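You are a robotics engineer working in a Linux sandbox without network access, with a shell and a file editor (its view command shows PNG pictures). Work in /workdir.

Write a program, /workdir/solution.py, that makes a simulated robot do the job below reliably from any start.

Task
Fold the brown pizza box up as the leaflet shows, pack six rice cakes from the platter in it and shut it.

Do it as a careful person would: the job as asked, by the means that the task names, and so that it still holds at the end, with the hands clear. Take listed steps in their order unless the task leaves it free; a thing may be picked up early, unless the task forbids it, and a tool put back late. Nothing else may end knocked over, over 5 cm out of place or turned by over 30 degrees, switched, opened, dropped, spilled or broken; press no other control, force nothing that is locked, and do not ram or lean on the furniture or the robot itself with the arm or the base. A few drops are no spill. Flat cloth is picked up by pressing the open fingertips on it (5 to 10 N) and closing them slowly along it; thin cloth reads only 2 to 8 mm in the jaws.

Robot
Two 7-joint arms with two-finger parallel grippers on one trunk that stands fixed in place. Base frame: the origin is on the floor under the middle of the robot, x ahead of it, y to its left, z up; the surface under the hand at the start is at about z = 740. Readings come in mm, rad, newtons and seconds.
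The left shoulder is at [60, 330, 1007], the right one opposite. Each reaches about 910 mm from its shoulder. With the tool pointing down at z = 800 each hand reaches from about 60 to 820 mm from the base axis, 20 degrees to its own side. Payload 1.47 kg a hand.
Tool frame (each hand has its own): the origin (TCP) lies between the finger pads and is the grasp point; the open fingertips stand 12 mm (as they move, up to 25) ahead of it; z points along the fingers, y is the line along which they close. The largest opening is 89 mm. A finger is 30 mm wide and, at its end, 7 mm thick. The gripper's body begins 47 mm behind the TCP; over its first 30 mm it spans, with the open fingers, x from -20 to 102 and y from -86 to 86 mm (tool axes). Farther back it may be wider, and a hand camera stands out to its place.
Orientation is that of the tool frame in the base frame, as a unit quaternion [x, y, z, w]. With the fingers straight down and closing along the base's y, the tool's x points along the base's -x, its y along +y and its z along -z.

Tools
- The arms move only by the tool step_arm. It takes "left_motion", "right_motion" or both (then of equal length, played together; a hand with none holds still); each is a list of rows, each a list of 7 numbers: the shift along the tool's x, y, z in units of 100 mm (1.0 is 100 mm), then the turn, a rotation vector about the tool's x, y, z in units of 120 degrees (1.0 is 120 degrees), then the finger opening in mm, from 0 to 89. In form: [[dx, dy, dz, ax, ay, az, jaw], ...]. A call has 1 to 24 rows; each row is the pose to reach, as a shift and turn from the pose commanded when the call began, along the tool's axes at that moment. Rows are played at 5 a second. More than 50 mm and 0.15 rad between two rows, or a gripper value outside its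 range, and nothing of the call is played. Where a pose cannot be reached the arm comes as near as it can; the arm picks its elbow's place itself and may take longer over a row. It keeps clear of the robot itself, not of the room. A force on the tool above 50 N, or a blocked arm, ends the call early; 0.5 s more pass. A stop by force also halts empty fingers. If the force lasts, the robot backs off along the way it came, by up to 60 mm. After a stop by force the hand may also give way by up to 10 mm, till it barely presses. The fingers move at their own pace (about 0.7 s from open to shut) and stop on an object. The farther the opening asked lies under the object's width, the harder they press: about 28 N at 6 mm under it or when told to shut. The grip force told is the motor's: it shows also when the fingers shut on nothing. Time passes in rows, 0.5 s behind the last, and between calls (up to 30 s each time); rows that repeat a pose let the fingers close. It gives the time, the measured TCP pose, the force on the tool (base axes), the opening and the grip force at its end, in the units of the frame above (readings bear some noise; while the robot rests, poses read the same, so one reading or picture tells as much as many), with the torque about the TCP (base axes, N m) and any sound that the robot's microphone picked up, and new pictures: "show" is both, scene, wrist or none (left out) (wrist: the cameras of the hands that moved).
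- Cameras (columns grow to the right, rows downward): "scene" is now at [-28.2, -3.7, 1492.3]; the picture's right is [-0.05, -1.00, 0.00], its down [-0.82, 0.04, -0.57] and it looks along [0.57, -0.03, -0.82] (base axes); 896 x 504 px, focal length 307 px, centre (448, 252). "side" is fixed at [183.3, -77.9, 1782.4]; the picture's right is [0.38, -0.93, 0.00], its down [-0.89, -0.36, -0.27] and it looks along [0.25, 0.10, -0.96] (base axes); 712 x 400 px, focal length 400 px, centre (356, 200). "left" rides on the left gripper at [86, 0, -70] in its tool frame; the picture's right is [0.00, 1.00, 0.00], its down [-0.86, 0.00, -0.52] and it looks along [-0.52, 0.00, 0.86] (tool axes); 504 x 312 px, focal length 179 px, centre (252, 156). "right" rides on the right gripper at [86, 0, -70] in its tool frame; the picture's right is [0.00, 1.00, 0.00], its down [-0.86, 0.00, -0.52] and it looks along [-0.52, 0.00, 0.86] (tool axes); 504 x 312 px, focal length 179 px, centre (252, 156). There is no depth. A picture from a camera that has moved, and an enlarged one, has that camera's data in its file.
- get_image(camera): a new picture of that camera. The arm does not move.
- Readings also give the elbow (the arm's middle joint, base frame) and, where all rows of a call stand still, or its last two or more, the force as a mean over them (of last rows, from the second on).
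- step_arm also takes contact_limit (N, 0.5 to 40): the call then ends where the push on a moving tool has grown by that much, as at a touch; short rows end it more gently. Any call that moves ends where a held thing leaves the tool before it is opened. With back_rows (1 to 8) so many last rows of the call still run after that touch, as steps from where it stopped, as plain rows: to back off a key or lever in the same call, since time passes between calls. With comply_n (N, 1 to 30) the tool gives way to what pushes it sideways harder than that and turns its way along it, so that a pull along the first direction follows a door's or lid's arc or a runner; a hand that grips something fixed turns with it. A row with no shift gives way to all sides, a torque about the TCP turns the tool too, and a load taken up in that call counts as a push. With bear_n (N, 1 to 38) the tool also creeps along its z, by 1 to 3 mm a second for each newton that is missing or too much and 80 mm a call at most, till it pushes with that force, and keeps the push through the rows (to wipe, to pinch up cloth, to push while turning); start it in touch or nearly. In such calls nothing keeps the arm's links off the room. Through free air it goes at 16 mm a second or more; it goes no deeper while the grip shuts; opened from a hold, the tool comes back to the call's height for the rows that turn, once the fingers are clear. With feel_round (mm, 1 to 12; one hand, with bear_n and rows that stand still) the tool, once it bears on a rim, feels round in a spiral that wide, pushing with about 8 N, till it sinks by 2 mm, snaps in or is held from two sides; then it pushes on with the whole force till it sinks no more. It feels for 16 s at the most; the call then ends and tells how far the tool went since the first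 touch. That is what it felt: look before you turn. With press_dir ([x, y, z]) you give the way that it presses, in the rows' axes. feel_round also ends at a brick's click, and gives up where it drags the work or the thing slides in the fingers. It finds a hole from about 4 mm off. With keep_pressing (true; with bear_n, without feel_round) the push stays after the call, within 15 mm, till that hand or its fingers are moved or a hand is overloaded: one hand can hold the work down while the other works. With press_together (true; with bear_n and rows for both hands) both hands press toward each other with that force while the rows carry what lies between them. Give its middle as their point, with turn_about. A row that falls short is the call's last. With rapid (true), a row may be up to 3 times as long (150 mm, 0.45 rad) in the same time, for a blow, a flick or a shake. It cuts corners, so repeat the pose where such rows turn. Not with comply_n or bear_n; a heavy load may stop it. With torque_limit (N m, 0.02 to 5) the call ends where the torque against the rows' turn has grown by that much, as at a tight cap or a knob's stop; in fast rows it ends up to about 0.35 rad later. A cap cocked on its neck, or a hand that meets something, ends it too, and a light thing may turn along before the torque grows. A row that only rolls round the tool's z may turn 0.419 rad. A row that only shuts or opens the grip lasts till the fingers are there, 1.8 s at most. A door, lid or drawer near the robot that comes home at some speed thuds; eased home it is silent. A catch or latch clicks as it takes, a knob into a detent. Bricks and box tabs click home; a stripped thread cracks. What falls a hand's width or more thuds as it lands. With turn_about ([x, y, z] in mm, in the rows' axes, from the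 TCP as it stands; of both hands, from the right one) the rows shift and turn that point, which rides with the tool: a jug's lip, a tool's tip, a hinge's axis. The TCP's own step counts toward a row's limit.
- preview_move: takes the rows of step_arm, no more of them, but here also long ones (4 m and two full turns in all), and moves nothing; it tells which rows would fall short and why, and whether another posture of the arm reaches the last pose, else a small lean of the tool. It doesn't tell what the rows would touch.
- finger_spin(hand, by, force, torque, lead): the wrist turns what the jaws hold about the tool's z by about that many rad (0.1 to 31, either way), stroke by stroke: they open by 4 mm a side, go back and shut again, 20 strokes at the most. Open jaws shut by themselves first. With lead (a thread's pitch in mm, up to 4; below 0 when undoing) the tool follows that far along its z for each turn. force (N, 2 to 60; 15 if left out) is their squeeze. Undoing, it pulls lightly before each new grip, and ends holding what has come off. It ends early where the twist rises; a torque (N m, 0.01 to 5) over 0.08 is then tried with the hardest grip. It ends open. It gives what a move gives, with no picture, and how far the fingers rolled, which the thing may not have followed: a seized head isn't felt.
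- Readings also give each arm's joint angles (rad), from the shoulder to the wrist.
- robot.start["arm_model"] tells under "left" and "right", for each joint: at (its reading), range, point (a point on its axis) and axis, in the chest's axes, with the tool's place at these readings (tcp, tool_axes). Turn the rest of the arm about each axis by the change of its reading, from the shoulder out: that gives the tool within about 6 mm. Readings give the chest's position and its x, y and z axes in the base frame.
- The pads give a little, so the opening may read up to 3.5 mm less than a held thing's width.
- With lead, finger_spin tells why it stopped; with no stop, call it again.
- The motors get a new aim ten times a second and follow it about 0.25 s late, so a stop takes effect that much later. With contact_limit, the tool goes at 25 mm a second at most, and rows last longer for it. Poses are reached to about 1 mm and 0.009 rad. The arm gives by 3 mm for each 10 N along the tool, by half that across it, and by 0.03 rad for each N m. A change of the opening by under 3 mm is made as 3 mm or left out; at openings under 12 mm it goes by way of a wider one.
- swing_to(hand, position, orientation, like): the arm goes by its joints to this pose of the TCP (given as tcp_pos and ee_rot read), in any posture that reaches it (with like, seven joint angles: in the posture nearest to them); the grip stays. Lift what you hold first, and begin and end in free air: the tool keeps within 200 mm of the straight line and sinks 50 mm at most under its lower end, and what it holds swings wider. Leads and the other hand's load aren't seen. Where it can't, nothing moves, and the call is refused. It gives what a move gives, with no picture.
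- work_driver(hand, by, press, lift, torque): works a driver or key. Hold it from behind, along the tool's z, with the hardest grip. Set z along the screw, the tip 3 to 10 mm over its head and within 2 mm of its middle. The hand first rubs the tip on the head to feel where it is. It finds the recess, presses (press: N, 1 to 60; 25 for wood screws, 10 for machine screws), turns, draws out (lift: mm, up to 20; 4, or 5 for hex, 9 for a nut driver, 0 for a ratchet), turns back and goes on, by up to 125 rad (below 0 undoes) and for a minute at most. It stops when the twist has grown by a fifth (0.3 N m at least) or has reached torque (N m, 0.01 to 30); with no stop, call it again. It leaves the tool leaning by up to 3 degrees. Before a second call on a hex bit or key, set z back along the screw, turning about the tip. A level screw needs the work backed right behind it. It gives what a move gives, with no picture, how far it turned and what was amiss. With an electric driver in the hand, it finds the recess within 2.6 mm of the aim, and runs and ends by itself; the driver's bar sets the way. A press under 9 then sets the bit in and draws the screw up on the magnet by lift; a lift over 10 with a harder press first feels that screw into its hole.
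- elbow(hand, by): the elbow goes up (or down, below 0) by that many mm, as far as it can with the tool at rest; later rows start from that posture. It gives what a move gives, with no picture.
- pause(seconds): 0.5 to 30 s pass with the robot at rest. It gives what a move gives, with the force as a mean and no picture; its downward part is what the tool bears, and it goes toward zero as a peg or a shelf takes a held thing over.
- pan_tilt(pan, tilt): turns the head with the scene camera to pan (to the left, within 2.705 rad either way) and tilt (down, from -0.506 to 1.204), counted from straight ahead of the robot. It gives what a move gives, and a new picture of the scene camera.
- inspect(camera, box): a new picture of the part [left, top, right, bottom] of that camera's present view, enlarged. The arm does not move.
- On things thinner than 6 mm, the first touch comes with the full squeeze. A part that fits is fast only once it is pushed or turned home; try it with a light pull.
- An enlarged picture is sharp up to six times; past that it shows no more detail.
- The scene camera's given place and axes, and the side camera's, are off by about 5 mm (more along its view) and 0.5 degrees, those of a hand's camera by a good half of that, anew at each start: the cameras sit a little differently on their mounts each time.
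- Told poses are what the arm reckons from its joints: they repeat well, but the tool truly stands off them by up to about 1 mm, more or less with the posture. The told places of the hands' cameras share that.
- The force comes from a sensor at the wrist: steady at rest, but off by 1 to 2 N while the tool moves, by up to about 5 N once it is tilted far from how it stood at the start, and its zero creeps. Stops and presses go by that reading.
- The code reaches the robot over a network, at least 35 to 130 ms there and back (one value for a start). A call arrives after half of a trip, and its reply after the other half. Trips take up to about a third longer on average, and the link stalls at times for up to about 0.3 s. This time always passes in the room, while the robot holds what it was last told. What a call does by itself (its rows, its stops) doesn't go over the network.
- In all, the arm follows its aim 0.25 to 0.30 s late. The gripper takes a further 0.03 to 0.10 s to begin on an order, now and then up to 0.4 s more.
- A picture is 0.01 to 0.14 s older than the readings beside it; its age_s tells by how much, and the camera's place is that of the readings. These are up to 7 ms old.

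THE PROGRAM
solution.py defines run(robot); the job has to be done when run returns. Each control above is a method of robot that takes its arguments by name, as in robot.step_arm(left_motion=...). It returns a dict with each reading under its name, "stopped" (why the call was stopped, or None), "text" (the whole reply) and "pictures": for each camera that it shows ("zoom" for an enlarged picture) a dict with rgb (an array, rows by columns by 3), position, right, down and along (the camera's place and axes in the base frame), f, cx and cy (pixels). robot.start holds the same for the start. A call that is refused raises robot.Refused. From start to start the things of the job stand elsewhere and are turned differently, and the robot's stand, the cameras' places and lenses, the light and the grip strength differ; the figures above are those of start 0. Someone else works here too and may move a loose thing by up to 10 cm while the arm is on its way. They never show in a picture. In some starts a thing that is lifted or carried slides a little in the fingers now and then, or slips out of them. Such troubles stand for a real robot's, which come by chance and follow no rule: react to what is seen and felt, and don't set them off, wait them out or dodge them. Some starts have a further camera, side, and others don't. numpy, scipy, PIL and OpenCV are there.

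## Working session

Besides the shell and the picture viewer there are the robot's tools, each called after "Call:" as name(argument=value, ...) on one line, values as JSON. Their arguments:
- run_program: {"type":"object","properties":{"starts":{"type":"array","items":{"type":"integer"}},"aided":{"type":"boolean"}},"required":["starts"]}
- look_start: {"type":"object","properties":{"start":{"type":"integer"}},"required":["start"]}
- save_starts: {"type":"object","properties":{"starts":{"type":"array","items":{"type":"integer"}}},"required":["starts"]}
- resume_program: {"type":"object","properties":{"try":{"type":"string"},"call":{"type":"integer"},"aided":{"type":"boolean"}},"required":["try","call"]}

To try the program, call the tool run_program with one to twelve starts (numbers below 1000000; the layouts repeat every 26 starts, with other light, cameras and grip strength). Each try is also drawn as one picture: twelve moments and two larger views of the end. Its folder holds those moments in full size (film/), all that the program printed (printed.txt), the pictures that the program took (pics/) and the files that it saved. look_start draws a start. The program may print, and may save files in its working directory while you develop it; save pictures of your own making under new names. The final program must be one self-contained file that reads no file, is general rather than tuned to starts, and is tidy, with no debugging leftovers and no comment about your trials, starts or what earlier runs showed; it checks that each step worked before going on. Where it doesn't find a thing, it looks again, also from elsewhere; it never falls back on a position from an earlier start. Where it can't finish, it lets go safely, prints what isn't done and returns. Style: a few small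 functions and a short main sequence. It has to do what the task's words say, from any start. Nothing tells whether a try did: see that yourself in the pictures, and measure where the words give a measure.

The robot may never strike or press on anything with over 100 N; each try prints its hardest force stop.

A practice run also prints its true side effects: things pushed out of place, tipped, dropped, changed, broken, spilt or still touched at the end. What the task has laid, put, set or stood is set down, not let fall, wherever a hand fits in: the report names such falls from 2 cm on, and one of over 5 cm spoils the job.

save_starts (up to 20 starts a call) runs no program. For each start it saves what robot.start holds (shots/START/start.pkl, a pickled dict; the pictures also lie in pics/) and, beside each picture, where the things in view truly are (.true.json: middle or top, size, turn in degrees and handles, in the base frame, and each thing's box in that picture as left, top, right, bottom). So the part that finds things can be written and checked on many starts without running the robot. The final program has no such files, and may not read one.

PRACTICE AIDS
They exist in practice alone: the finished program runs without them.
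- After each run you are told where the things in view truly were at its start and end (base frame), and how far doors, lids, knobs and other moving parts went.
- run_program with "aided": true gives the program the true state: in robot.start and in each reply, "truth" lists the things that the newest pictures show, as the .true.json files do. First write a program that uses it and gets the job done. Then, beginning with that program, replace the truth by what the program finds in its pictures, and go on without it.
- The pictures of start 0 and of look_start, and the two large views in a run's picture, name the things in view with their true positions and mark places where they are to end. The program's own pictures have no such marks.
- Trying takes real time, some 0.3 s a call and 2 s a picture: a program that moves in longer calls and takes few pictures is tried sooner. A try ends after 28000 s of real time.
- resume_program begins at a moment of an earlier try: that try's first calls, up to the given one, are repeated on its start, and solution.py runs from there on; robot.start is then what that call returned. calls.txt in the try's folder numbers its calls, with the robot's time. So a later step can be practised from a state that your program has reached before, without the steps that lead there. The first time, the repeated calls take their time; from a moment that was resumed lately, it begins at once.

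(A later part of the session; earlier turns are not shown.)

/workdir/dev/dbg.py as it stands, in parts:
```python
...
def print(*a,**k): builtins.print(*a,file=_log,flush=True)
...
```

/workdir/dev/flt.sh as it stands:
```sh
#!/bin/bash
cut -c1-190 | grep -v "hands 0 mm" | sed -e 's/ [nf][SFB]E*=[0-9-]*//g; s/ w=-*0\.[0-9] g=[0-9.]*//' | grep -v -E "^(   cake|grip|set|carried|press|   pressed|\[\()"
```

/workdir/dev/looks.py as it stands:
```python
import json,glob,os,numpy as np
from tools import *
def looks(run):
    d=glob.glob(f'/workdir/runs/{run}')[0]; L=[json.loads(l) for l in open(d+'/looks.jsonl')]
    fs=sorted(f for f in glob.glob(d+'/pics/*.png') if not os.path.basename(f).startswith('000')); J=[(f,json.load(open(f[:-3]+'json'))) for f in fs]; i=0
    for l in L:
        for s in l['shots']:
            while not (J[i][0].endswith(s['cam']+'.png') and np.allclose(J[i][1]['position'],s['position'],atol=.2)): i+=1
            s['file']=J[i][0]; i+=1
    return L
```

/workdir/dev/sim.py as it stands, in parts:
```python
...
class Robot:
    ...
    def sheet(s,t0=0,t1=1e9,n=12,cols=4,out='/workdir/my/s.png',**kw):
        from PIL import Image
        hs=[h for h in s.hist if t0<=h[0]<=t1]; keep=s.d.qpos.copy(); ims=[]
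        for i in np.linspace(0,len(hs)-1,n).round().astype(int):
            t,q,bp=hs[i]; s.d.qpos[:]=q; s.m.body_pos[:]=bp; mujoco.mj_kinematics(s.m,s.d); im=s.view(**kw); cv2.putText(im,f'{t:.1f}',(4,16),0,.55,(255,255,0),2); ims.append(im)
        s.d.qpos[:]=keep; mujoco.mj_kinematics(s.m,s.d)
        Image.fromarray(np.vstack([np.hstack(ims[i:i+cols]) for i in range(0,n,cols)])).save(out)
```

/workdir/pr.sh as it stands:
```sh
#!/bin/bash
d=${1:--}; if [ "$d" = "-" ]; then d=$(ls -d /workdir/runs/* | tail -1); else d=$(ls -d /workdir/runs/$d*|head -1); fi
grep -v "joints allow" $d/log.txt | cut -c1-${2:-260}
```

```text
truly, at the start (base frame, mm): brown pizza box middle [600.0, 116.0, 741.0], turned 0.0 degrees; rice cake middle [600.0, -242.0, 758.0], turned -94.0 degrees; brown pizza box inside top [600.0, 118.0, 743.0], turned 0.0 degrees; rice cake middle [675.0, -242.0, 758.0], turned -89.0 degrees; rice cake middle [675.0, -168.0, 758.0], turned -89.0 degrees; rice cake middle [525.0, -242.0, 758.0], turned -87.0 degrees; rice cake middle [525.0, -168.0, 758.0], turned -87.0 degrees; rice cake middle [600.0, -168.0, 758.0], turned -94.0 degrees; brown pizza box left side middle [488.0, 116.0, 741.0], turned to 0.0 degrees (shut 90.0, open 0.0); brown pizza box left front ear middle [488.0, -1.0, 741.0], turned to -0.0 degrees (shut 90.0, open 0.0); brown pizza box left back ear middle [489.0, 233.0, 741.0], turned to 0.0 degrees (shut 90.0, open 0.0); platter middle [600.0, -205.0, 746.0], turned -90.0 degrees; brown pizza box front wall middle [600.0, 0.0, 741.0], turned to -0.0 degrees (shut 90.0, open 0.0); brown pizza box back wall middle [600.0, 233.0, 741.0], turned to -0.0 degrees (shut 90.0, open 0.0); brown pizza box wall top middle [600.0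, -29.0, 741.0], turned to -0.0 degrees (shut 90.0, open 0.0); brown pizza box inner wall middle [600.0, -57.0, 741.0], turned to 0.0 degrees (shut 90.0, open 0.0)
truly, at the end (base frame, mm): brown pizza box middle [500.0, -10.0, 741.0], turned 0.0 degrees; rice cake middle [451.0, 29.0, 757.0], turned -90.0 degrees; brown pizza box inside top [500.0, -8.0, 743.0], turned 0.0 degrees; rice cake middle [451.0, -41.0, 757.0], turned -90.0 degrees; rice cake middle [500.0, 29.0, 757.0], turned -90.0 degrees; rice cake middle [500.0, -40.0, 757.0], turned -90.0 degrees; rice cake middle [549.0, 29.0, 757.0], turned -90.0 degrees; rice cake middle [549.0, -41.0, 757.0], turned -90.0 degrees; brown pizza box wall top middle [500.0, -98.0, 792.0], turned to 86.4 degrees (shut 90.0, open 0.0); brown pizza box front wall middle [500.0, -101.0, 767.0], turned to 89.5 degrees (shut 90.0, open 0.0); brown pizza box right front ear middle [557.0, -98.0, 767.0], turned to 89.6 degrees (shut 90.0, open 0.0); brown pizza box lid flap middle [500.0, -90.0, 771.0], turned to 85.8 degrees (shut 90.0, open 0.0); brown pizza box inner wall middle [500.0, -95.0, 767.0], turned to 94.1 degrees (shut 90.0, open 0.0); platter middle [600.0, -205.0, 746.0], turned -90.0 degrees; brown pizza box left front ear middle [442.0, -98.0, 767.0], turned to 89.6 degrees (shut 90.0, open 0.0); brown pizza box back wall middle [500.0, 83.0, 767.0], turned to 87.5 degrees (shut 90.0, open 0.0)
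truly, parts that move: brown pizza box left side turns from 90 (shut) to 0 (open) degrees: 0 at the start, 0 to 146.4 on the way, 88.8 at the end; brown pizza box left front ear turns from 90 (shut) to 0 (open) degrees: -0 at the start, -27.9 to 169.1 on the way, 89.6 at the end; brown pizza box left back ear turns from 90 (shut) to 0 (open) degrees: 0 at the start, -27.9 to 170.4 on the way, 88.7 at the end; brown pizza box front wall turns from 90 (shut) to 0 (open) degrees: -0 at the start, -0 to 90.7 on the way, 89.5 at the end; brown pizza box back wall turns from 90 (shut) to 0 (open) degrees: -0 at the start, -0 to 90.5 on the way, 87.5 at the end; brown pizza box wall top turns from 90 (shut) to 0 (open) degrees: -0 at the start, -0 to 98.3 on the way, 86.4 at the end; brown pizza box inner wall turns from 90 (shut) to 0 (open) degrees: 0 at the start, 0 to 107.8 on the way, 94.1 at the end; brown pizza box lid turns from 90 (shut) to 0 (open) degrees: 0 at the start, -1.6 to 92.5 on the way, 92.5 at the end

start 28: the program ran to its end; ended at 465 s after 388 calls; force stops 0; side effects: none; picture: runs/025_start28/film.png
truly, at the start (base frame, mm): brown pizza box middle [650.0, 116.0, 741.0], turned 0.0 degrees; rice cake middle [650.0, -168.0, 758.0], turned -94.0 degrees; brown pizza box inside top [650.0, 118.0, 743.0], turned 0.0 degrees; rice cake middle [725.0, -168.0, 758.0], turned -89.0 degrees; rice cake middle [575.0, -168.0, 758.0], turned -87.0 degrees; rice cake middle [575.0, -242.0, 758.0], turned -87.0 degrees; rice cake middle [650.0, -242.0, 758.0], turned -94.0 degrees; rice cake middle [725.0, -242.0, 758.0], turned -89.0 degrees; platter middle [650.0, -205.0, 746.0], turned -90.0 degrees; brown pizza box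 left side middle [538.0, 116.0, 741.0], turned to 0.0 degrees (shut 90.0, open 0.0); brown pizza box left back ear middle [539.0, 233.0, 741.0], turned to 0.0 degrees (shut 90.0, open 0.0); brown pizza box left front ear middle [538.0, -1.0, 741.0], turned to -0.0 degrees (shut 90.0, open 0.0); brown pizza box inner wall middle [650.0, -57.0, 741.0], turned to 0.0 degrees (shut 90.0, open 0.0); brown pizza box back wall middle [650.0, 233.0, 741.0], turned to -0.0 degrees (shut 90.0, open 0.0); brown pizza box wall top middle [650.0, -29.0, 741.0], turned to -0.0 degrees (shut 90.0, open 0.0); brown pizza box front wall middle [650.0, 0.0, 741.0], turned to -0.0 degrees (shut 90.0, open 0.0)
truly, at the end (base frame, mm): brown pizza box middle [550.0, -12.0, 741.0], turned 1.0 degrees; rice cake middle [501.0, 25.0, 757.0], turned -90.0 degrees; brown pizza box inside top [550.0, -10.0, 743.0], turned 1.0 degrees; rice cake middle [502.0, -43.0, 757.0], turned -89.0 degrees; rice cake middle [550.0, 26.0, 757.0], turned -90.0 degrees; rice cake middle [551.0, -43.0, 757.0], turned -89.0 degrees; rice cake middle [599.0, 26.0, 757.0], turned -90.0 degrees; rice cake middle [599.0, -43.0, 757.0], turned -90.0 degrees; brown pizza box wall top middle [551.0, -100.0, 792.0], turned to 85.5 degrees (shut 90.0, open 0.0); brown pizza box front wall middle [551.0, -104.0, 767.0], turned to 89.5 degrees (shut 90.0, open 0.0); brown pizza box right front ear middle [609.0, -100.0, 767.0], turned to 89.6 degrees (shut 90.0, open 0.0); brown pizza box lid flap middle [551.0, -94.0, 771.0], turned to 88.6 degrees (shut 90.0, open 0.0); brown pizza box inner wall middle [551.0, -97.0, 767.0], turned to 95.0 degrees (shut 90.0, open 0.0); platter middle [650.0, -205.0, 746.0],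 turned -90.0 degrees; brown pizza box left front ear middle [493.0, -101.0, 767.0], turned to 89.6 degrees (shut 90.0, open 0.0); brown pizza box back wall middle [549.0, 80.0, 767.0], turned to 89.7 degrees (shut 90.0, open 0.0)
truly, parts that move: brown pizza box left side turns from 90 (shut) to 0 (open) degrees: 0 at the start, 0 to 146.4 on the way, 88.8 at the end; brown pizza box left back ear turns from 90 (shut) to 0 (open) degrees: 0 at the start, -27.9 to 172 on the way, 89.6 at the end; brown pizza box left front ear turns from 90 (shut) to 0 (open) degrees: -0 at the start, -27.9 to 170.4 on the way, 89.6 at the end; brown pizza box inner wall turns from 90 (shut) to 0 (open) degrees: 0 at the start, 0 to 110.1 on the way, 95 at the end; brown pizza box back wall turns from 90 (shut) to 0 (open) degrees: -0 at the start, -0 to 90.5 on the way, 89.7 at the end; brown pizza box wall top turns from 90 (shut) to 0 (open) degrees: -0 at the start, -0 to 98.4 on the way, 85.5 at the end; brown pizza box front wall turns from 90 (shut) to 0 (open) degrees: -0 at the start, -0 to 90.7 on the way, 89.5 at the end; brown pizza box lid turns from 90 (shut) to 0 (open) degrees: 0 at the start, -1.7 to 90.2 on the way, 90.2 at the end

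start 37: the program ran to its end; ended at 446 s after 362 calls; force stops 0; side effects: none; picture: runs/025_start37/film.png
truly, at the start (base frame, mm): brown pizza box middle [500.0, 66.0, 741.0], turned 0.0 degrees; rice cake middle [425.0, -292.0, 758.0], turned -87.0 degrees; brown pizza box inside top [500.0, 68.0, 743.0], turned 0.0 degrees; rice cake middle [575.0, -292.0, 758.0], turned -89.0 degrees; rice cake middle [500.0, -292.0, 758.0], turned -94.0 degrees; rice cake middle [425.0, -218.0, 758.0], turned -87.0 degrees; rice cake middle [500.0, -218.0, 758.0], turned -94.0 degrees; rice cake middle [575.0, -218.0, 758.0], turned -89.0 degrees; platter middle [500.0, -255.0, 746.0], turned -90.0 degrees; brown pizza box left side middle [388.0, 66.0, 741.0], turned to 0.0 degrees (shut 90.0, open 0.0); brown pizza box inner wall middle [500.0, -107.0, 741.0], turned to 0.0 degrees (shut 90.0, open 0.0); brown pizza box left back ear middle [389.0, 183.0, 741.0], turned to 0.0 degrees (shut 90.0, open 0.0); brown pizza box left front ear middle [388.0, -51.0, 741.0], turned to -0.0 degrees (shut 90.0, open 0.0); brown pizza box wall top middle [500.0, -79.0, 741.0], turned to -0.0 degrees (shut 90.0, open 0.0); brown pizza box back wall middle [500.0, 183.0, 741.0], turned to -0.0 degrees (shut 90.0, open 0.0); brown pizza box front wall middle [500.0, -50.0, 741.0], turned to -0.0 degrees (shut 90.0, open 0.0)
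truly, at the end (base frame, mm): brown pizza box middle [399.0, -45.0, 741.0], turned 0.0 degrees; rice cake middle [351.0, -5.0, 757.0], turned -91.0 degrees; brown pizza box inside top [399.0, -44.0, 743.0], turned 0.0 degrees; rice cake middle [350.0, -74.0, 757.0], turned -91.0 degrees; rice cake middle [399.0, -6.0, 757.0], turned -90.0 degrees; rice cake middle [399.0, -75.0, 757.0], turned -90.0 degrees; rice cake middle [449.0, -6.0, 757.0], turned -90.0 degrees; rice cake middle [448.0, -76.0, 757.0], turned -91.0 degrees; brown pizza box wall top middle [398.0, -134.0, 792.0], turned to 86.5 degrees (shut 90.0, open 0.0); brown pizza box front wall middle [398.0, -137.0, 767.0], turned to 89.4 degrees (shut 90.0, open 0.0); brown pizza box right front ear middle [455.0, -134.0, 767.0], turned to 89.6 degrees (shut 90.0, open 0.0); brown pizza box inner wall middle [398.0, -130.0, 767.0], turned to 92.6 degrees (shut 90.0, open 0.0); brown pizza box lid flap middle [398.0, -125.0, 764.0], turned to 85.2 degrees (shut 90.0, open 0.0); brown pizza box left front ear middle [341.0, -133.0, 767.0], turned to 89.6 degrees (shut 90.0, open 0.0); platter middle [500.0, -255.0, 746.0], turned -90.0 degrees; brown pizza box back wall middle [400.0, 47.0, 767.0], turned to 87.6 degrees (shut 90.0, open 0.0)
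truly, parts that move: brown pizza box left side turns from 90 (shut) to 0 (open) degrees: 0 at the start, 0 to 148.7 on the way, 88.9 at the end; brown pizza box inner wall turns from 90 (shut) to 0 (open) degrees: 0 at the start, 0 to 109.3 on the way, 92.6 at the end; brown pizza box left back ear turns from 90 (shut) to 0 (open) degrees: 0 at the start, -36.4 to 172 on the way, 89.4 at the end; brown pizza box left front ear turns from 90 (shut) to 0 (open) degrees: -0 at the start, -36.4 to 171.2 on the way, 89.6 at the end; brown pizza box wall top turns from 90 (shut) to 0 (open) degrees: -0 at the start, -0 to 98.2 on the way, 86.5 at the end; brown pizza box back wall turns from 90 (shut) to 0 (open) degrees: -0 at the start, -0.1 to 90.5 on the way, 87.6 at the end; brown pizza box front wall turns from 90 (shut) to 0 (open) degrees: -0 at the start, -0 to 90.7 on the way, 89.4 at the end; brown pizza box lid turns from 90 (shut) to 0 (open) degrees: 0 at the start, -1.6 to 94.5 on the way, 94.5 at the end

start 42: the program ran to its end; ended at 440 s after 354 calls; force stops 0; side effects: none; picture: runs/025_start42/film.png
truly, at the start (base frame, mm): brown pizza box middle [500.0, 16.0, 741.0], turned 0.0 degrees; rice cake middle [575.0, -268.0, 758.0], turned -89.0 degrees; brown pizza box inside top [500.0, 18.0, 743.0], turned 0.0 degrees; rice cake middle [425.0, -342.0, 758.0], turned -87.0 degrees; rice cake middle [575.0, -342.0, 758.0], turned -89.0 degrees; rice cake middle [500.0, -268.0, 758.0], turned -94.0 degrees; rice cake middle [425.0, -268.0, 758.0], turned -87.0 degrees; rice cake middle [500.0, -342.0, 758.0], turned -94.0 degrees; brown pizza box left side middle [388.0, 16.0, 741.0], turned to 0.0 degrees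 (shut 90.0, open 0.0); brown pizza box back wall middle [500.0, 133.0, 741.0], turned to -0.0 degrees (shut 90.0, open 0.0); brown pizza box left back ear middle [389.0, 133.0, 741.0], turned to 0.0 degrees (shut 90.0, open 0.0); brown pizza box front wall middle [500.0, -100.0, 741.0], turned to -0.0 degrees (shut 90.0, open 0.0); platter middle [500.0, -305.0, 746.0], turned -90.0 degrees; brown pizza box right side middle [612.0, 16.0, 741.0], turned to 0.0 degrees (shut 90.0, open 0.0); brown pizza box left front ear middle [388.0, -101.0, 741.0], turned to -0.0 degrees (shut 90.0, open 0.0); brown pizza box wall top middle [500.0, -129.0, 741.0], turned to -0.0 degrees (shut 90.0, open 0.0)
truly, at the end (base frame, mm): brown pizza box middle [400.0, -34.0, 741.0], turned 0.0 degrees; rice cake middle [351.0, 5.0, 757.0], turned -90.0 degrees; brown pizza box inside top [400.0, -33.0, 743.0], turned 0.0 degrees; rice cake middle [350.0, -64.0, 757.0], turned -90.0 degrees; rice cake middle [399.0, 5.0, 757.0], turned -90.0 degrees; rice cake middle [399.0, -65.0, 757.0], turned -90.0 degrees; rice cake middle [448.0, 5.0, 757.0], turned -90.0 degrees; rice cake middle [448.0, -65.0, 757.0], turned -90.0 degrees; brown pizza box wall top middle [400.0, -123.0, 792.0], turned to 87.0 degrees (shut 90.0, open 0.0); brown pizza box front wall middle [400.0, -126.0, 767.0], turned to 89.5 degrees (shut 90.0, open 0.0); brown pizza box right front ear middle [457.0, -123.0, 767.0], turned to 89.6 degrees (shut 90.0, open 0.0); brown pizza box lid flap middle [400.0, -115.0, 771.0], turned to 85.8 degrees (shut 90.0, open 0.0); brown pizza box inner wall middle [400.0, -119.0, 767.0], turned to 93.5 degrees (shut 90.0, open 0.0); brown pizza box left front ear middle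 [342.0, -123.0, 767.0], turned to 89.6 degrees (shut 90.0, open 0.0); brown pizza box back wall middle [400.0, 58.0, 767.0], turned to 87.5 degrees (shut 90.0, open 0.0); platter middle [500.0, -305.0, 746.0], turned -90.0 degrees
truly, parts that move: brown pizza box left side turns from 90 (shut) to 0 (open) degrees: 0 at the start, 0 to 148 on the way, 88.8 at the end; brown pizza box back wall turns from 90 (shut) to 0 (open) degrees: -0 at the start, -0 to 90.5 on the way, 87.5 at the end; brown pizza box left back ear turns from 90 (shut) to 0 (open) degrees: 0 at the start, -33.2 to 172 on the way, 89.3 at the end; brown pizza box front wall turns from 90 (shut) to 0 (open) degrees: -0 at the start, -0 to 90.7 on the way, 89.5 at the end; brown pizza box right side turns from 90 (shut) to 0 (open) degrees: 0 at the start, 0 to 146.7 on the way, 88.8 at the end; brown pizza box left front ear turns from 90 (shut) to 0 (open) degrees: -0 at the start, -33.3 to 172 on the way, 89.6 at the end; brown pizza box wall top turns from 90 (shut) to 0 (open) degrees: -0 at the start, -0 to 98.2 on the way, 87 at the end; brown pizza box lid turns from 90 (shut) to 0 (open) degrees: 0 at the start, -1.7 to 92.6 on the way, 92.5 at the end

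start 43: the program ran to its end; ended at 447 s after 356 calls; force stops 0; side effects: none; picture: runs/025_start43/film.png
truly, at the start (base frame, mm): brown pizza box middle [550.0, 66.0, 741.0], turned 0.0 degrees; rice cake middle [475.0, -292.0, 758.0], turned -87.0 degrees; brown pizza box inside top [550.0, 68.0, 743.0], turned 0.0 degrees; rice cake middle [625.0, -292.0, 758.0], turned -89.0 degrees; rice cake middle [550.0, -218.0, 758.0], turned -94.0 degrees; rice cake middle [625.0, -218.0, 758.0], turned -89.0 degrees; rice cake middle [550.0, -292.0, 758.0], turned -94.0 degrees; rice cake middle [475.0, -218.0, 758.0], turned -87.0 degrees; brown pizza box left side middle [438.0, 66.0, 741.0], turned to 0.0 degrees (shut 90.0, open 0.0); brown pizza box left back ear middle [439.0, 183.0, 741.0], turned to 0.0 degrees (shut 90.0, open 0.0); brown pizza box left front ear middle [438.0, -51.0, 741.0], turned to -0.0 degrees (shut 90.0, open 0.0); brown pizza box back wall middle [550.0, 183.0, 741.0], turned to -0.0 degrees (shut 90.0, open 0.0); platter middle [550.0, -255.0, 746.0], turned -90.0 degrees; brown pizza box front wall middle [550.0, -50.0, 741.0], turned to -0.0 degrees (shut 90.0, open 0.0); brown pizza box wall top middle [550.0, -79.0, 741.0], turned to -0.0 degrees (shut 90.0, open 0.0); brown pizza box left lid wing middle [448.0, 298.0, 741.0], turned to 0.0 degrees (shut 90.0, open 0.0)
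truly, at the end (base frame, mm): brown pizza box middle [451.0, -35.0, 741.0], turned 0.0 degrees; rice cake middle [403.0, 2.0, 757.0], turned -90.0 degrees; brown pizza box inside top [451.0, -33.0, 743.0], turned 0.0 degrees; rice cake middle [403.0, -68.0, 757.0], turned -90.0 degrees; rice cake middle [451.0, 1.0, 757.0], turned -90.0 degrees; rice cake middle [453.0, -67.0, 757.0], turned -90.0 degrees; rice cake middle [500.0, 2.0, 757.0], turned -90.0 degrees; rice cake middle [500.0, -66.0, 757.0], turned -90.0 degrees; brown pizza box wall top middle [450.0, -123.0, 792.0], turned to 86.7 degrees (shut 90.0, open 0.0); brown pizza box front wall middle [450.0, -127.0, 767.0], turned to 89.5 degrees (shut 90.0, open 0.0); brown pizza box right front ear middle [508.0, -123.0, 767.0], turned to 89.6 degrees (shut 90.0, open 0.0); brown pizza box lid flap middle [450.0, -115.0, 771.0], turned to 85.8 degrees (shut 90.0, open 0.0); brown pizza box inner wall middle [450.0, -120.0, 767.0], turned to 93.8 degrees (shut 90.0, open 0.0); brown pizza box left front ear middle [393.0, -123.0, 767.0], turned to 89.6 degrees (shut 90.0, open 0.0); platter middle [550.0, -255.0, 746.0], turned -90.0 degrees; brown pizza box back wall middle [451.0, 58.0, 767.0], turned to 87.5 degrees (shut 90.0, open 0.0)
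truly, parts that move: brown pizza box left side turns from 90 (shut) to 0 (open) degrees: 0 at the start, 0 to 147.1 on the way, 88.8 at the end; brown pizza box left back ear turns from 90 (shut) to 0 (open) degrees: 0 at the start, -29.2 to 170.7 on the way, 88.7 at the end; brown pizza box left front ear turns from 90 (shut) to 0 (open) degrees: -0 at the start, -29.2 to 169.7 on the way, 89.6 at the end; brown pizza box back wall turns from 90 (shut) to 0 (open) degrees: -0 at the start, -0 to 90.5 on the way, 87.5 at the end; brown pizza box front wall turns from 90 (shut) to 0 (open) degrees: -0 at the start, -0 to 90.8 on the way, 89.5 at the end; brown pizza box wall top turns from 90 (shut) to 0 (open) degrees: -0 at the start, -0 to 98.4 on the way, 86.7 at the end; brown pizza box left lid wing turns from 90 (shut) to 0 (open) degrees: 0 at the start, 0 to 169.2 on the way, 92.7 at the end; brown pizza box lid turns from 90 (shut) to 0 (open) degrees: 0 at the start, -1.7 to 92.6 on the way, 92.5 at the end

start 51: the program ran to its end; ended at 446 s after 362 calls; force stops 0; side effects: none; picture: runs/025_start51/film.png
truly, at the start (base frame, mm): brown pizza box middle [600.0, 66.0, 741.0], turned 0.0 degrees; rice cake middle [675.0, -218.0, 758.0], turned -89.0 degrees; brown pizza box inside top [600.0, 68.0, 743.0], turned 0.0 degrees; rice cake middle [600.0, -218.0, 758.0], turned -94.0 degrees; rice cake middle [525.0, -292.0, 758.0], turned -87.0 degrees; rice cake middle [600.0, -292.0, 758.0], turned -94.0 degrees; rice cake middle [675.0, -292.0, 758.0], turned -89.0 degrees; rice cake middle [525.0, -218.0, 758.0], turned -87.0 degrees; brown pizza box left side middle [488.0, 66.0, 741.0], turned to 0.0 degrees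 (shut 90.0, open 0.0); brown pizza box left front ear middle [488.0, -51.0, 741.0], turned to -0.0 degrees (shut 90.0, open 0.0); brown pizza box left back ear middle [489.0, 183.0, 741.0], turned to 0.0 degrees (shut 90.0, open 0.0); brown pizza box front wall middle [600.0, -50.0, 741.0], turned to -0.0 degrees (shut 90.0, open 0.0); brown pizza box wall top middle [600.0, -79.0, 741.0], turned to -0.0 degrees (shut 90.0, open 0.0); brown pizza box back wall middle [600.0, 183.0, 741.0], turned to -0.0 degrees (shut 90.0, open 0.0); brown pizza box inner wall middle [600.0, -107.0, 741.0], turned to 0.0 degrees (shut 90.0, open 0.0); platter middle [600.0, -255.0, 746.0], turned -90.0 degrees
truly, at the end (base frame, mm): brown pizza box middle [500.0, -35.0, 741.0], turned 0.0 degrees; rice cake middle [451.0, 3.0, 757.0], turned -90.0 degrees; brown pizza box inside top [500.0, -33.0, 743.0], turned 0.0 degrees; rice cake middle [452.0, -67.0, 757.0], turned -90.0 degrees; rice cake middle [500.0, 4.0, 757.0], turned -90.0 degrees; rice cake middle [500.0, -67.0, 757.0], turned -90.0 degrees; rice cake middle [550.0, 4.0, 757.0], turned -90.0 degrees; rice cake middle [550.0, -67.0, 757.0], turned -90.0 degrees; brown pizza box wall top middle [500.0, -123.0, 792.0], turned to 87.1 degrees (shut 90.0, open 0.0); brown pizza box front wall middle [500.0, -127.0, 767.0], turned to 89.5 degrees (shut 90.0, open 0.0); brown pizza box right front ear middle [558.0, -123.0, 767.0], turned to 89.6 degrees (shut 90.0, open 0.0); brown pizza box lid flap middle [500.0, -116.0, 771.0], turned to 85.8 degrees (shut 90.0, open 0.0); brown pizza box inner wall middle [500.0, -120.0, 767.0], turned to 93.4 degrees (shut 90.0, open 0.0); brown pizza box left front ear middle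 [443.0, -123.0, 767.0], turned to 89.6 degrees (shut 90.0, open 0.0); platter middle [600.0, -255.0, 746.0], turned -90.0 degrees; brown pizza box back wall middle [500.0, 58.0, 767.0], turned to 87.5 degrees (shut 90.0, open 0.0)
truly, parts that move: brown pizza box left side turns from 90 (shut) to 0 (open) degrees: 0 at the start, 0 to 145.9 on the way, 88.9 at the end; brown pizza box left front ear turns from 90 (shut) to 0 (open) degrees: -0 at the start, -27.1 to 170.8 on the way, 89.6 at the end; brown pizza box left back ear turns from 90 (shut) to 0 (open) degrees: 0 at the start, -27 to 171.7 on the way, 89.4 at the end; brown pizza box front wall turns from 90 (shut) to 0 (open) degrees: -0 at the start, -0 to 90.7 on the way, 89.5 at the end; brown pizza box wall top turns from 90 (shut) to 0 (open) degrees: -0 at the start, -0 to 98.1 on the way, 87.1 at the end; brown pizza box back wall turns from 90 (shut) to 0 (open) degrees: -0 at the start, -0 to 90.5 on the way, 87.5 at the end; brown pizza box inner wall turns from 90 (shut) to 0 (open) degrees: 0 at the start, 0 to 110.2 on the way, 93.4 at the end; brown pizza box lid turns from 90 (shut) to 0 (open) degrees: 0 at the start, -2 to 92.5 on the way, 92.5 at the end
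```

```bash
cd /workdir; F='s/ [nf][SFB]E*=[0-9-]*//g; s/ w=-*0\.[0-9] g=[0-9.]*//; s/ WT=[0-9]*//; s/ FW=[0-9]*//; s/ IW=[0-9]*//'; for s in 0 7 8 10 12 14 28 37 42 43 51; do echo "--- $s $(./pr.sh 025_start$s 20 | grep variant)"; ./pr.sh 025_start$s 200 | grep -E "^   (slid|low|flap|in|free|home|off|later) |== 16|== 18|^(flap|in|home) r" | sed -e "$F" | sed -e 's/ x=[0-9]*//; s/ yaw=[0-9.-]*//; s/ t=[0-9.]*//; s/ e=\[[^]]*\]//; s/ [nf]W=[0-9]*//g;s/ tilt=..//' | tr '\n' '|' | sed 's/   */ /g'; echo; done
```

```text
--- 0 variant 3
 == 16 fold_flap: y=-6 FL=63 BW=25| == 18 pack: y=-5 FL=63| slid: y=-9 LID=35 BW=87 FL=64| low: y=-14 LID=67 FL=64 BW=91| flap: y=-14 FL=107 LID=71 BW=88|flap r F=[-0.1 -2. 0.4] | in: y=-14 FL=106 LID=81 BW=88|in r F=[ 0.2 -8.3 0.1] | free: y=-14 LID=87 FL=92 BW=88| home: y=-14 FL=86 LID=93 BW=88|home r F=[-2.6 -1.1 9. ] | off: y=-14 LID=93 FL=86 BW=88| later: y=-14 FL=86 BW=88| later: y=-14 FL=86 BW=88| later: y=-14 FL=86 BW=88|
--- 7 variant 0
 == 16 fold_flap: y=-6 BW=25 FL=57| == 18 pack: y=-5 FL=57| slid: y=-21 LID=31 BW=84| low: y=-31 LID=60 FL=58 BW=90| flap: y=-30 FL=116 LID=68 BW=84|flap r F=[-0.5 -7.7 3.1] | in: y=-30 FL=119 LID=67 BW=87|in r F=[ 1.5 -10.5 1.5] | free: y=-10 LID=82 FL=107 BW=86| home: y=13 FL=93 LID=84|home r F=[-4.6 -2.2 17.8] | off: y=13 LID=84 FL=91| later: y=13 FL=91 BW=87| later: y=13 FL=91 BW=87| later: y=13 FL=91 BW=87|
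--- 8 variant 1
 == 16 fold_flap: y=-7 FL=55 BW=23| == 18 pack: y=-7 FL=55| slid: y=-7 LID=36 BW=87 FL=55| low: y=-12 LID=68 FL=55 BW=90| flap: y=-12 FL=100 LID=75|flap r F=[-0.3 -1.7 0. ] | in: y=-12 LID=86 FL=102 BW=87|in r F=[ 0.3 -4.1 -3.5] | free: y=-12 LID=88 FL=90 BW=87| home: y=-12 FL=86 LID=92 BW=88|home r F=[-4.2 0.2 12. ] | off: y=-12 LID=92 FL=86 BW=88| later: y=-12 FL=86 BW=88| later: y=-12 FL=86 BW=88| later: y=-12 FL=86 BW=88|
--- 10 variant 2
 == 16 fold_flap: y=-7 BW=23 FL=51| == 18 pack: y=-7 FL=51| slid: y=-27 LID=28 BW=83| low: y=-35 LID=58 FL=51 BW=90| flap: y=-35 LID=62 FL=115 BW=87|flap r F=[-0.7 -6.1 1.2] |
--- 12 variant 2
 == 16 fold_flap: y=-5 BW=23 FL=50| == 18 pack: y=-7 FL=50| slid: y=-7 LID=37 BW=87 FL=50| low: y=-14 LID=68 FL=50 BW=90| flap: y=-13 FL=103 LID=75|flap r F=[ 0.4 -1.8 0.9] | in: y=-13 FL=104 LID=84 BW=87|in r F=[ 0.7 -5. 0.1] | free: y=-13 LID=89 FL=90 BW=87| home: y=-13 FL=86 LID=92 BW=88|home r F=[-4.3 -0.2 12.6] | off: y=-13 LID=92 FL=86 BW=88| later: y=-13 FL=86 BW=88| later: y=-13 FL=86 BW=88| later: y=-13 FL=86 BW=88|
--- 14 variant 0
 == 16 fold_flap: y=-7 FL=55 BW=25| == 18 pack: y=-6 FL=55| slid: y=-6 LID=36 BW=87 FL=55| low: y=-10 LID=69 FL=55 BW=90| flap: y=-10 FL=98 LID=75|flap r F=[ 1. -1.9 0.8] | in: y=-10 LID=86 FL=101 BW=87|in r F=[-0.1 -3.9 0.6] | free: y=-10 LID=88 FL=90 BW=87| home: y=-10 FL=86 LID=92 BW=88|home r F=[-5.4 -0.9 13.1] | off: y=-10 LID=92 FL=86 BW=88| later: y=-10 FL=86 BW=88| later: y=-10 FL=86 BW=88| later: y=-10 FL=86 BW=88|
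--- 28 variant 3
 == 16 fold_flap: y=-7 FL=63 BW=24| == 18 pack: y=-8 FL=63| slid: y=-8 LID=37 BW=87 FL=63| low: y=-12 LID=69 FL=63 BW=90| flap: y=-12 FL=103 LID=70|flap r F=[-0.9 -1.6 0.7] | in: y=-12 FL=104 LID=82 BW=90|in r F=[-0.2 -4.5 -0.1] | free: y=-12 LID=85 FL=94 BW=90| home: y=-12 FL=89 LID=90 BW=90|home r F=[-5.8 -1.1 13.2] | off: y=-12 LID=90 FL=89 BW=90| later: y=-12 FL=89 BW=90| later: y=-12 FL=89 BW=90| later: y=-12 FL=89 BW=90|
--- 37 variant 0
 == 16 fold_flap: y=-31 FL=58 BW=24| == 18 pack: y=-29 FL=58| slid: y=-37 LID=34 BW=86 FL=58| low: y=-47 LID=64 FL=58 BW=90| flap: y=-46 FL=114 LID=72 BW=85|flap r F=[ 0.1 -2.4 0.2] | in: y=-46 FL=127 LID=76 BW=86|in r F=[ 0.9 -6.5 -0.3] | free: y=-45 LID=87 FL=91 BW=87| home: y=-45 FL=85 LID=94 BW=88|home r F=[-1.6 -0.7 4.2] | off: y=-45 LID=94 FL=85 BW=88| later: y=-45 FL=85 BW=88| later: y=-45 FL=85 BW=88| later: y=-45 FL=85 BW=88|
--- 42 variant 2
 == 16 fold_flap: y=-29 BW=23 FL=51| == 18 pack: y=-29 FL=51| slid: y=-31 LID=35 BW=87 FL=51| low: y=-36 LID=68 FL=51 BW=90| flap: y=-35 FL=101 LID=75|flap r F=[ 0.7 -1.5 0.6] | in: y=-34 FL=103 LID=85 BW=87|in r F=[ 0.6 -6.7 0.2] | free: y=-34 LID=89 FL=90 BW=87| home: y=-34 FL=86 LID=93 BW=88|home r F=[-4.8 -1. 14.4] | off: y=-34 LID=92 FL=86 BW=88| later: y=-34 FL=86 BW=88| later: y=-34 FL=86 BW=88| later: y=-34 FL=86 BW=88|
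--- 43 variant 2
 == 16 fold_flap: y=-30 BW=23 FL=51| == 18 pack: y=-31 FL=51| slid: y=-32 LID=36 BW=87 FL=51| low: y=-37 LID=67 FL=51 BW=90| flap: y=-35 FL=96 LID=74|flap r F=[ 0.9 -2.4 -0.2] | in: y=-35 LID=86 FL=98 BW=87|in r F=[ 0.5 -3.9 -0.2] | free: y=-35 LID=88 FL=90 BW=87| home: y=-35 FL=86 LID=93 BW=88|home r F=[-4.3 -1.2 13. ] | off: y=-35 LID=92 FL=86 BW=88| later: y=-35 FL=86 BW=88| later: y=-35 FL=86 BW=88| later: y=-35 FL=86 BW=88|
--- 51 variant 1
 == 16 fold_flap: y=-30 BW=24 FL=54| == 18 pack: y=-31 FL=54| slid: y=-32 LID=36 BW=87 FL=54| low: y=-36 LID=69 FL=54 BW=90| flap: y=-35 FL=100 LID=75|flap r F=[-0.7 -2.3 0.7] | in: y=-35 FL=103 LID=85 BW=87|in r F=[-0.2 -4.3 -0.1] | free: y=-35 LID=88 FL=90 BW=87| home: y=-35 FL=86 LID=92 BW=88|home r F=[-6.1 -1.6 14.4] | off: y=-35 LID=92 FL=86 BW=88| later: y=-35 FL=86 BW=88| later: y=-35 FL=86 BW=88| later: y=-35 FL=86 BW=88|
```

```bash
cd /workdir; grep -E "RETRY|NO CLICK|MOVED|TOUCHED|LOST|SHORT" runs/025_*/log.txt | cut -c1-210 | sed 's/runs.025_//; s/.log.txt//'; echo; ./pr.sh 025_start9 170 | grep -E "ear |pinched|== [45]" | head -8; ./pr.sh 025_start7 150 | grep -A60 "before" | grep -v "^   cake" | head -40
```

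```text
start0:RETRY roll
start10:CAKE MOVED 600.0 -168.0 [533.0, -184.0, 758.0]
start10:SHORT/STOP ['left'] stopped in row 9 (left hand): the force on the tool passed its limit at 51 N (the readings are from after the stop); the commanded pose is now the measured one [arra
start12:SHORT/STOP [] stopped in row 17 (right hand): the held thing left the tool; the commanded pose is now the measured one [array([0.3, 0.4, 0.4])] 
start12:SHORT/STOP ['left'] None [array([ 3.2,  1.3, 11.6])] 
start28:SHORT/STOP ['right'] stopped in row 4 (right hand): the held thing left the tool; the commanded pose is now the measured one [array([ -0.1,  12.4, -71.6])] 
start28:SHORT/STOP ['left'] None [array([ 6. ,  0.7, 12.5])] 
start28:RETRY roll
start37:SHORT/STOP ['right'] stopped in row 8 (right hand): the held thing left the tool; the commanded pose is now the measured one [array([ -0.5,   1.7, -69.3])] 
start37:SHORT/STOP ['left'] None [array([5. , 0.3, 8.3])] 
start37:CAKE MOVED 575.0 -292.0 [524.0, -264.0, 758.0]
start37:CAKE MOVED 524.0 -264.0 [512.0, -257.0, 758.0]
start51:CAKE MOVED 675.0 -292.0 [652.0, -228.0, 758.0]
start7:SHORT/STOP [] stopped in row 17 (left hand): the held thing left the tool; the commanded pose is now the measured one [array([ 1.6, -0.6, -0.1])] 
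start7:SHORT/STOP ['right'] None [array([ 2.9, -0.6, 13. ])] 
start7:SHORT/STOP [] stopped in row 18 (right hand): the held thing left the tool; the commanded pose is now the measured one [array([0.3, 0.7, 3.8])] 
start7:SHORT/STOP ['left'] None [array([3.4, 0.3, 8.3])] 
start7:SHORT/STOP [] stopped in row 2 (right hand): the held thing left the tool; the commanded pose is now the measured one [array([-0.2, -0.8,  0.4])] 
start7:SHORT/STOP [] stopped in row 2 (right hand): the held thing left the tool; the commanded pose is now the measured one [array([-0.5,  0.9,  0.1])] 
start7:LOST CAKE
start7:LOST CAKE
start7:LOST CAKE
start7:LOST CAKE
start7:LOST CAKE
start7:LOST CAKE
start8:CAKE MOVED 675.0 -168.0 [675.0, -242.0, 758.0]
start9:SHORT/STOP ['right'] stopped in row 8 (right hand): the held thing left the tool; the commanded pose is now the measured one [array([  1.3,  -2.7, -69.1])] 
start9:SHORT/STOP ['left'] None [array([5.2, 0.8, 8.7])] 
start9:RETRY roll
start9:SHORT/STOP ['left'] stopped in row 8 (left hand): the force on the tool passed its limit at 60 N (the readings are from after the stop); the commanded pose is now the measured one [array

   == 4 fold_far_wall t=83.2: x=360 y=116 yaw=2.0 fS=86 nS=86 fFE=-12 nFE=-12 fBE=-12
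pinched l t=91.3 e=[ 0.4 -0.2 -0.5] F=[ 0.1  0.9 -0.5] w=10.6 g=0.8 
   ear t=93.4: x=360 y=116 yaw=2.0 fBE=90 fS=85 nS=86 fFE=-12 nFE=-12
pinched l t=101.3 e=[ 0.4 13.7  2.4] F=[-3.9 40.8 22.8] w=18.2 g=20.4 
   ear t=103.3: x=374 y=97 yaw=-2.0 nBE=4 nS=86 fS=85 nFE=-12 fFE=-12
   == 5 back_ears t=107.7: x=374 y=97 yaw=-2.0 nS=86 fS=85 fBE=89 nFE=-12 fFE=-12
pinched r t=132.5 e=[-0.2  0.   0.1] F=[-0.3 -0.5 -0.3] w=10.3 g=1.2 
   ear t=134.3: x=347 y=98 yaw=0.0 fFE=92 fBE=89 fS=86 nS=86 nBE=4
   before t=305.5: x=400 y=-5 yaw=0.0 FL=57 fFE=90 WT=82 nW=96 LID=-2 FW=90 IW=97
grip r t=312.2 e=[ 0.7 -0.5  0.3] F=[0.3 0.  0.3] w=41.9 g=5.0 
carried r t=314.9 e=[ 0.4 -0.5  0.2] F=[ 0.1 -0.1 -0.6] w=41.9 g=6.1 
set r t=316.7 e=[ 0.3 -0.2 -0.4] F=[ 0.1 -0.3 -0.4] w=41.9 g=6.1 
grip r t=326.5 e=[0.3 0.  0.4] F=[0.4 0.  0.9] w=42.2 g=3.6 
carried r t=328.9 e=[-0.2  0.5  0.3] F=[ 0.1  0.5 -0.2] w=42.2 g=3.7 
set r t=330.7 e=[0.6 0.2 1.7] F=[ 0.2 -1.6  4.8] w=42.2 g=4.6 
SHORT/STOP [] stopped in row 2 (right hand): the held thing left the tool; the commanded pose is now the measured one [array([-0.2, -0.8,  0.4])] 
grip r t=340.6 e=[0.  0.7 0.7] F=[ 0.2 -0.3  0.1] w=41.9 g=2.5 
carried r t=343.1 e=[ 0.1  0.4 -0.3] F=[ 0.2  0.1 -0.3] w=41.9 g=3.1 
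set r t=344.9 e=[-0.4 -0.4 -0.3] F=[-0.2 -0.2  0.1] w=41.9 g=3.0 
grip r t=354.8 e=[0.1 0.2 0.1] F=[-0.1  0.   0.5] w=42.2 g=3.7 
carried r t=357.2 e=[-0.1 -0.1 -0.1] F=[ 0.1 -0.2 -0.4] w=42.2 g=3.4 
set r t=359.0 e=[-0.4  0.1  0.5] F=[-0.1  0.2 -0.6] w=42.2 g=3.4 
SHORT/STOP [] stopped in row 2 (right hand): the held thing left the tool; the commanded pose is now the measured one [array([-0.5,  0.9,  0.1])] 
grip r t=370.2 e=[-0.1 -0.2  0.2] F=[ 0.1  0.1 -0.2] w=41.2 g=0.5 
carried r t=372.8 e=[ 0.5  0.1 -0.2] F=[ 0.2 -0.2 -0.3] w=41.2 g=0.1 
LOST CAKE
grip r t=381.0 e=[ 0.   0.3 -0.2] F=[ 0.  -0.3  0.3] w=41.2 g=0.1 
carried r t=383.6 e=[-0.5  0.5 -0.2] F=[ 0.1 -0.1 -0.2] w=41.2 g=0.0 
LOST CAKE
grip r t=391.9 e=[0.5 0.  0.1] F=[ 0.1 -0.2  0.1] w=41.2 g=0.0 
carried r t=394.4 e=[0.5 0.4 0. ] F=[ 0.  -0.2 -0.2] w=41.2 g=0.2 
LOST CAKE
grip r t=402.4 e=[ 0.2 -0.2 -0.2] F=[ 0.  -0.2 -0.1] w=41.2 g=0.0 
carried r t=405.7 e=[ 0.9 -0.9 -1.2] F=[-0.3 -0.1  0. ] w=41.2 g=0.1 
LOST CAKE
grip r t=414.5 e=[-0.5  0.  -1. ] F=[0.2 0.3 0.2] w=41.2 g=0.0 
carried r t=417.8 e=[ 1.3 -0.4 -0.4] F=[-0.1 -0.1  0.1] w=41.2 g=0.1 
LOST CAKE
grip r t=426.9 e=[-0.1  0.4 -0.4] F=[ 0.3 -0.2  0.3] w=41.2 g=0.1 
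carried r t=430.1 e=[ 0.5 -0.8 -0.5] F=[-0.1 -0.2  0. ] w=41.2 g=0.0 
LOST CAKE
[([351.0, 33.0, 757.0], -90.0), ([351.0, -37.0, 757.0], -90.0), ([400.0, 33.0, 757.0], -90.0), ([400.0, -37.0, 757.0], -90.0), ([575.0, -170.0, 758.0]
   == 18 pack t=434.8: x=400 y=-5 yaw=0.0 FL=57 WT=82 FW=90 IW=97 fFE=90 nFE=90 fS=89 nW=96
press right [-2.3  0.4 15.4]
   up t=446.4: x=400 y=-5 yaw=0.0 WT=86 FW=90 IW=93 FL=58 LID=25 nFE=90 fFE=90 fW=95
up l t=446.4 e=[0.4 0.5 0.2] F=[0.2 0.2 0.1] w=0.0 g=22.9 
   slid t=454.2: x=399 y=-21 yaw=0.0 LID=31 WT=86 fW=95 nW=96 FW=89 IW=93 BW=84 fFE=90
slid l t=454.2 e=[ 1.3  0.2 -0.5] F=[ 0.6 -0.2  0.6] w=0.0 g=22.7 
```

```bash
cd /workdir/dev; python3 - <<'E'
from looks import *
L=looks('025_start9')
fs=[]
for l in L:
    if l['tag'].startswith(('== 4','ear')) and l['t']<110:
        print(l['tag'],l['t'],l['readings']['left_tcp_pos'],l['readings']['left_joint angles'],l['readings']['right_tcp_pos'],l['readings']['right_wrist_force'])
        fs+=[s['file'] for s in l['shots']]
sheet(fs,'/workdir/my/s.png',3,600)
for s in (0,7,37,42):
    for l in looks(f'025_start{s}'):
        if l['tag'].startswith('ear') and 100<l['t']<110: print(s,l['readings']['left_tcp_pos'],l['readings']['left_joint angles'],l['seen'])
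for s in (7,8,0):
    print(s,{(tuple(t['centre']),tuple(t.get('size',()))) for l in looks(f'025_start{s}') if l['tag']=='before' for sh in l['shots'] for t in sh['truth'] if t['name']=='rice cake'})
E
cd ..; for s in 0 7 8 9 10 12 14 28 37 42 43 51; do ./pr.sh 025_start$s 200 | grep -E "^pinched" | sed 's/ t=[0-9.]*//; s/pinched//; s/ e=\[[^]]*\]//' | tr '\n' '|'; echo;  ./pr.sh 025_start$s 200 | grep -E "^grip" | sed 's/.* w=/w=/' | tr '\n' '|'; echo; done
```

```text
== 4 fold_far_wall 83.2 [389.5, 225.8, 882.1] [-0.358, -0.38, 0.595, 2.623, 0.459, 0.86, -0.086] [362.7, 70.5, 764.2] [-3.3, -3.7, 27.7]
ear 93.4 [428.1, 190.0, 827.1] [-0.564, -0.014, 0.929, 2.505, 0.014, 0.648, 1.962] [362.7, 70.5, 764.2] [-3.0, -3.2, 27.2]
ear 103.3 [287.6, 184.7, 827.1] [-0.087, -0.574, 0.759, 2.894, 0.565, 0.768, 1.765] [369.5, 65.4, 764.1] [3.3, -8.9, 27.2]
0 [288.9, 184.8, 826.9] [1.201, -0.56, -0.738, 2.894, -0.548, 0.756, 2.564] {'x': 366.0, 'y': 112.0, 'yaw': 1.0, 'tilt': 0, 'nBE': 94.3, 'FW': 0.3, 'nS': 80.7, 'fS': 85.2, 'WT': -0.0, 'fFE': -14.7, 'nFE': -13.0, 'BW': 0.0}
7 [291.3, 185.4, 827.1] [-0.133, -0.572, 0.789, 2.882, 0.59, 0.777, 1.731] {'x': 366.0, 'y': 114.0, 'yaw': 1.0, 'tilt': 0, 'nBE': 97.3, 'FW': 0.2, 'nS': 82.7, 'fS': 85.1, 'WT': -0.0, 'fFE': -12.5, 'nFE': -12.6, 'BW': -0.0}
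7 {((425.0, -168.0, 758.0), (44.0, 40.0, 28.0)), ((575.0, -168.0, 758.0), (44.0, 40.0, 28.0)), ((575.0, -242.0, 758.0), (44.0, 40.0, 28.0)), ((500.0, -168.0, 758.0), (44.0, 40.0, 28.0)), ((500.0, -242.0, 758.0), (44.0, 40.0, 28.0)), ((425.0, -242.0, 758.0), (44.0, 40.0, 28.0))}
8 {((600.0, -242.0, 758.0), (44.0, 40.0, 28.0)), ((675.0, -168.0, 758.0), (44.0, 40.0, 28.0)), ((600.0, -168.0, 758.0), (44.0, 40.0, 28.0)), ((525.0, -242.0, 758.0), (44.0, 40.0, 28.0)), ((525.0, -168.0, 758.0), (44.0, 40.0, 28.0)), ((675.0, -242.0, 758.0), (44.0, 40.0, 28.0))}
0 {((425.0, -168.0, 758.0), (44.0, 40.0, 28.0)), ((575.0, -168.0, 758.0), (44.0, 40.0, 28.0)), ((575.0, -242.0, 758.0), (44.0, 40.0, 28.0)), ((500.0, -168.0, 758.0), (44.0, 40.0, 28.0)), ((500.0, -242.0, 758.0), (44.0, 40.0, 28.0)), ((425.0, -242.0, 758.0), (44.0, 40.0, 28.0))}
 l F=[ 0.2 -0.6 -0.1] w=9.5 g=1.0 | l F=[5.6 4.6 1. ] w=8.3 g=4.0 | r F=[ 0.2  0.6 -0.7] w=9.5 g=0.9 | r F=[-2.1 -1.4  0.1] w=8.8 g=0.9 |
w=42.8 g=3.8 |w=42.8 g=4.6 |w=42.3 g=5.5 |w=42.3 g=5.8 |w=42.3 g=5.7 |w=42.8 g=4.0 |
 l F=[-0.5 -0.3 -0.3] w=10.6 g=0.7 | l F=[ 1.8 -0.2 -0.2] w=9.6 g=1.1 | r F=[ 1.8 -2.2 -0.3] w=9.6 g=1.9 | r F=[0.4 0.4 0.5] w=9.6 g=0.7 |
w=41.9 g=5.0 |w=42.2 g=3.6 |w=41.9 g=2.5 |w=42.2 g=3.7 |w=41.2 g=0.5 |w=41.2 g=0.1 |w=41.2 g=0.0 |w=41.2 g=0.0 |w=41.2 g=0.0 |w=41.2 g=0.1 |
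 l F=[ 0.1 -0.1  0. ] w=9.9 g=0.2 | l F=[-0.1 -1.   0. ] w=8.3 g=0.8 | r F=[ 0.   0.4 -0.5] w=10.4 g=0.6 | r F=[-0.1  1.   0.4] w=10.4 g=0.8 |
w=42.9 g=4.0 |w=42.4 g=4.6 |w=42.1 g=1.2 |w=42.4 g=4.7 |w=42.9 g=4.2 |w=42.4 g=3.8 |
 l F=[ 0.1  0.9 -0.5] w=10.6 g=0.8 | l F=[-3.9 40.8 22.8] w=18.2 g=20.4 | r F=[-0.3 -0.5 -0.3] w=10.3 g=1.2 | r F=[ 2.7 -3.8  0.9] w=10.3 g=2.1 |

 l F=[-0.4 -0.4  0.2] w=10.0 g=0.8 | l F=[ 0.3 -0.3  0.2] w=10.5 g=0.1 | r F=[ 2.1 -1.3  1.1] w=9.5 g=1.9 | r F=[ 0.5 -0.1  0.4] w=10.0 g=0.7 |
w=42.8 g=3.9 |w=42.5 g=4.8 |w=42.8 g=3.6 |w=42.8 g=4.2 |w=42.8 g=3.5 |w=42.8 g=4.5 |
 l F=[-0.2  0.  -0.3] w=10.0 g=0.4 | l F=[4.3 0.  0.3] w=9.2 g=4.4 | r F=[ 2.8 -1.   0.8] w=10.4 g=2.3 | r F=[ 0.9  0.4 -0.4] w=9.2 g=0.7 |
w=42.8 g=2.7 |w=42.4 g=3.4 |w=42.8 g=2.9 |w=42.4 g=4.1 |w=42.8 g=2.6 |w=42.4 g=3.4 |
 l F=[-0.4 -0.3 -0.3] w=9.9 g=0.2 | l F=[ 0.3 -0.5 -0.1] w=10.4 g=0.8 | r F=[-1.3 -0.5  1.6] w=10.4 g=0.8 | r F=[-1.3 -0.1 -0.3] w=10.9 g=1.4 |
w=42.4 g=3.2 |w=42.4 g=3.5 |w=42.9 g=3.0 |w=42.9 g=2.8 |w=42.9 g=2.5 |w=42.4 g=3.7 |
 l F=[ 0.1 -0.8 -0.5] w=9.9 g=0.5 | l F=[ 1.  -1.   0.7] w=9.2 g=0.7 | r F=[-0.6 -0.3  0. ] w=10.5 g=0.1 | r F=[0.  0.4 0.1] w=9.5 g=0.5 |
w=42.8 g=3.6 |w=42.8 g=2.6 |w=42.5 g=4.7 |w=42.8 g=3.1 |w=42.8 g=2.2 |w=42.5 g=4.7 |
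 l F=[2.1 1.7 0.3] w=9.6 g=0.9 | l F=[ 1.2 -0.5  0.4] w=9.9 g=0.1 | r F=[ 0.9 -0.3 -0.2] w=9.9 g=0.8 | r F=[ 0.6  0.  -0.4] w=10.6 g=0.2 |
w=42.9 g=3.8 |w=42.9 g=3.7 |w=42.2 g=4.9 |w=42.9 g=3.5 |w=42.2 g=4.4 |w=42.9 g=3.6 |
 l F=[ 0.2 -0.6  0.1] w=10.4 g=0.7 | l F=[ 0.7 -0.4  0.3] w=10.1 g=0.0 | r F=[-0.1  0.2 -0.2] w=9.7 g=1.1 | r F=[0.7 0.3 0.5] w=9.7 g=0.3 |
w=42.8 g=4.0 |w=42.8 g=3.2 |w=42.8 g=4.1 |w=42.8 g=3.6 |w=42.8 g=4.2 |w=42.8 g=3.0 |
 l F=[-0.3 -0.5  0.1] w=10.4 g=0.4 | l F=[ 0.7 -0.5  0. ] w=10.0 g=0.6 | r F=[-0.5  0.5  0.4] w=10.4 g=0.4 | r F=[-0.3 -0.5 -0.2] w=10.4 g=0.3 |
w=42.8 g=4.2 |w=42.4 g=4.2 |w=42.8 g=3.4 |w=42.4 g=5.1 |w=42.8 g=3.6 |w=42.4 g=4.5 |
 l F=[-0.3  0.  -0.1] w=10.5 g=0.2 | l F=[ 1.  -0.3 -0.4] w=10.0 g=0.3 | r F=[ 1.8 -2.   0.3] w=10.0 g=1.6 | r F=[ 0.4 -0.1 -0.3] w=10.0 g=0.4 |
w=42.8 g=3.5 |w=42.8 g=3.8 |w=42.8 g=3.3 |w=42.8 g=4.1 |w=42.8 g=2.6 |w=42.8 g=3.5 |
```

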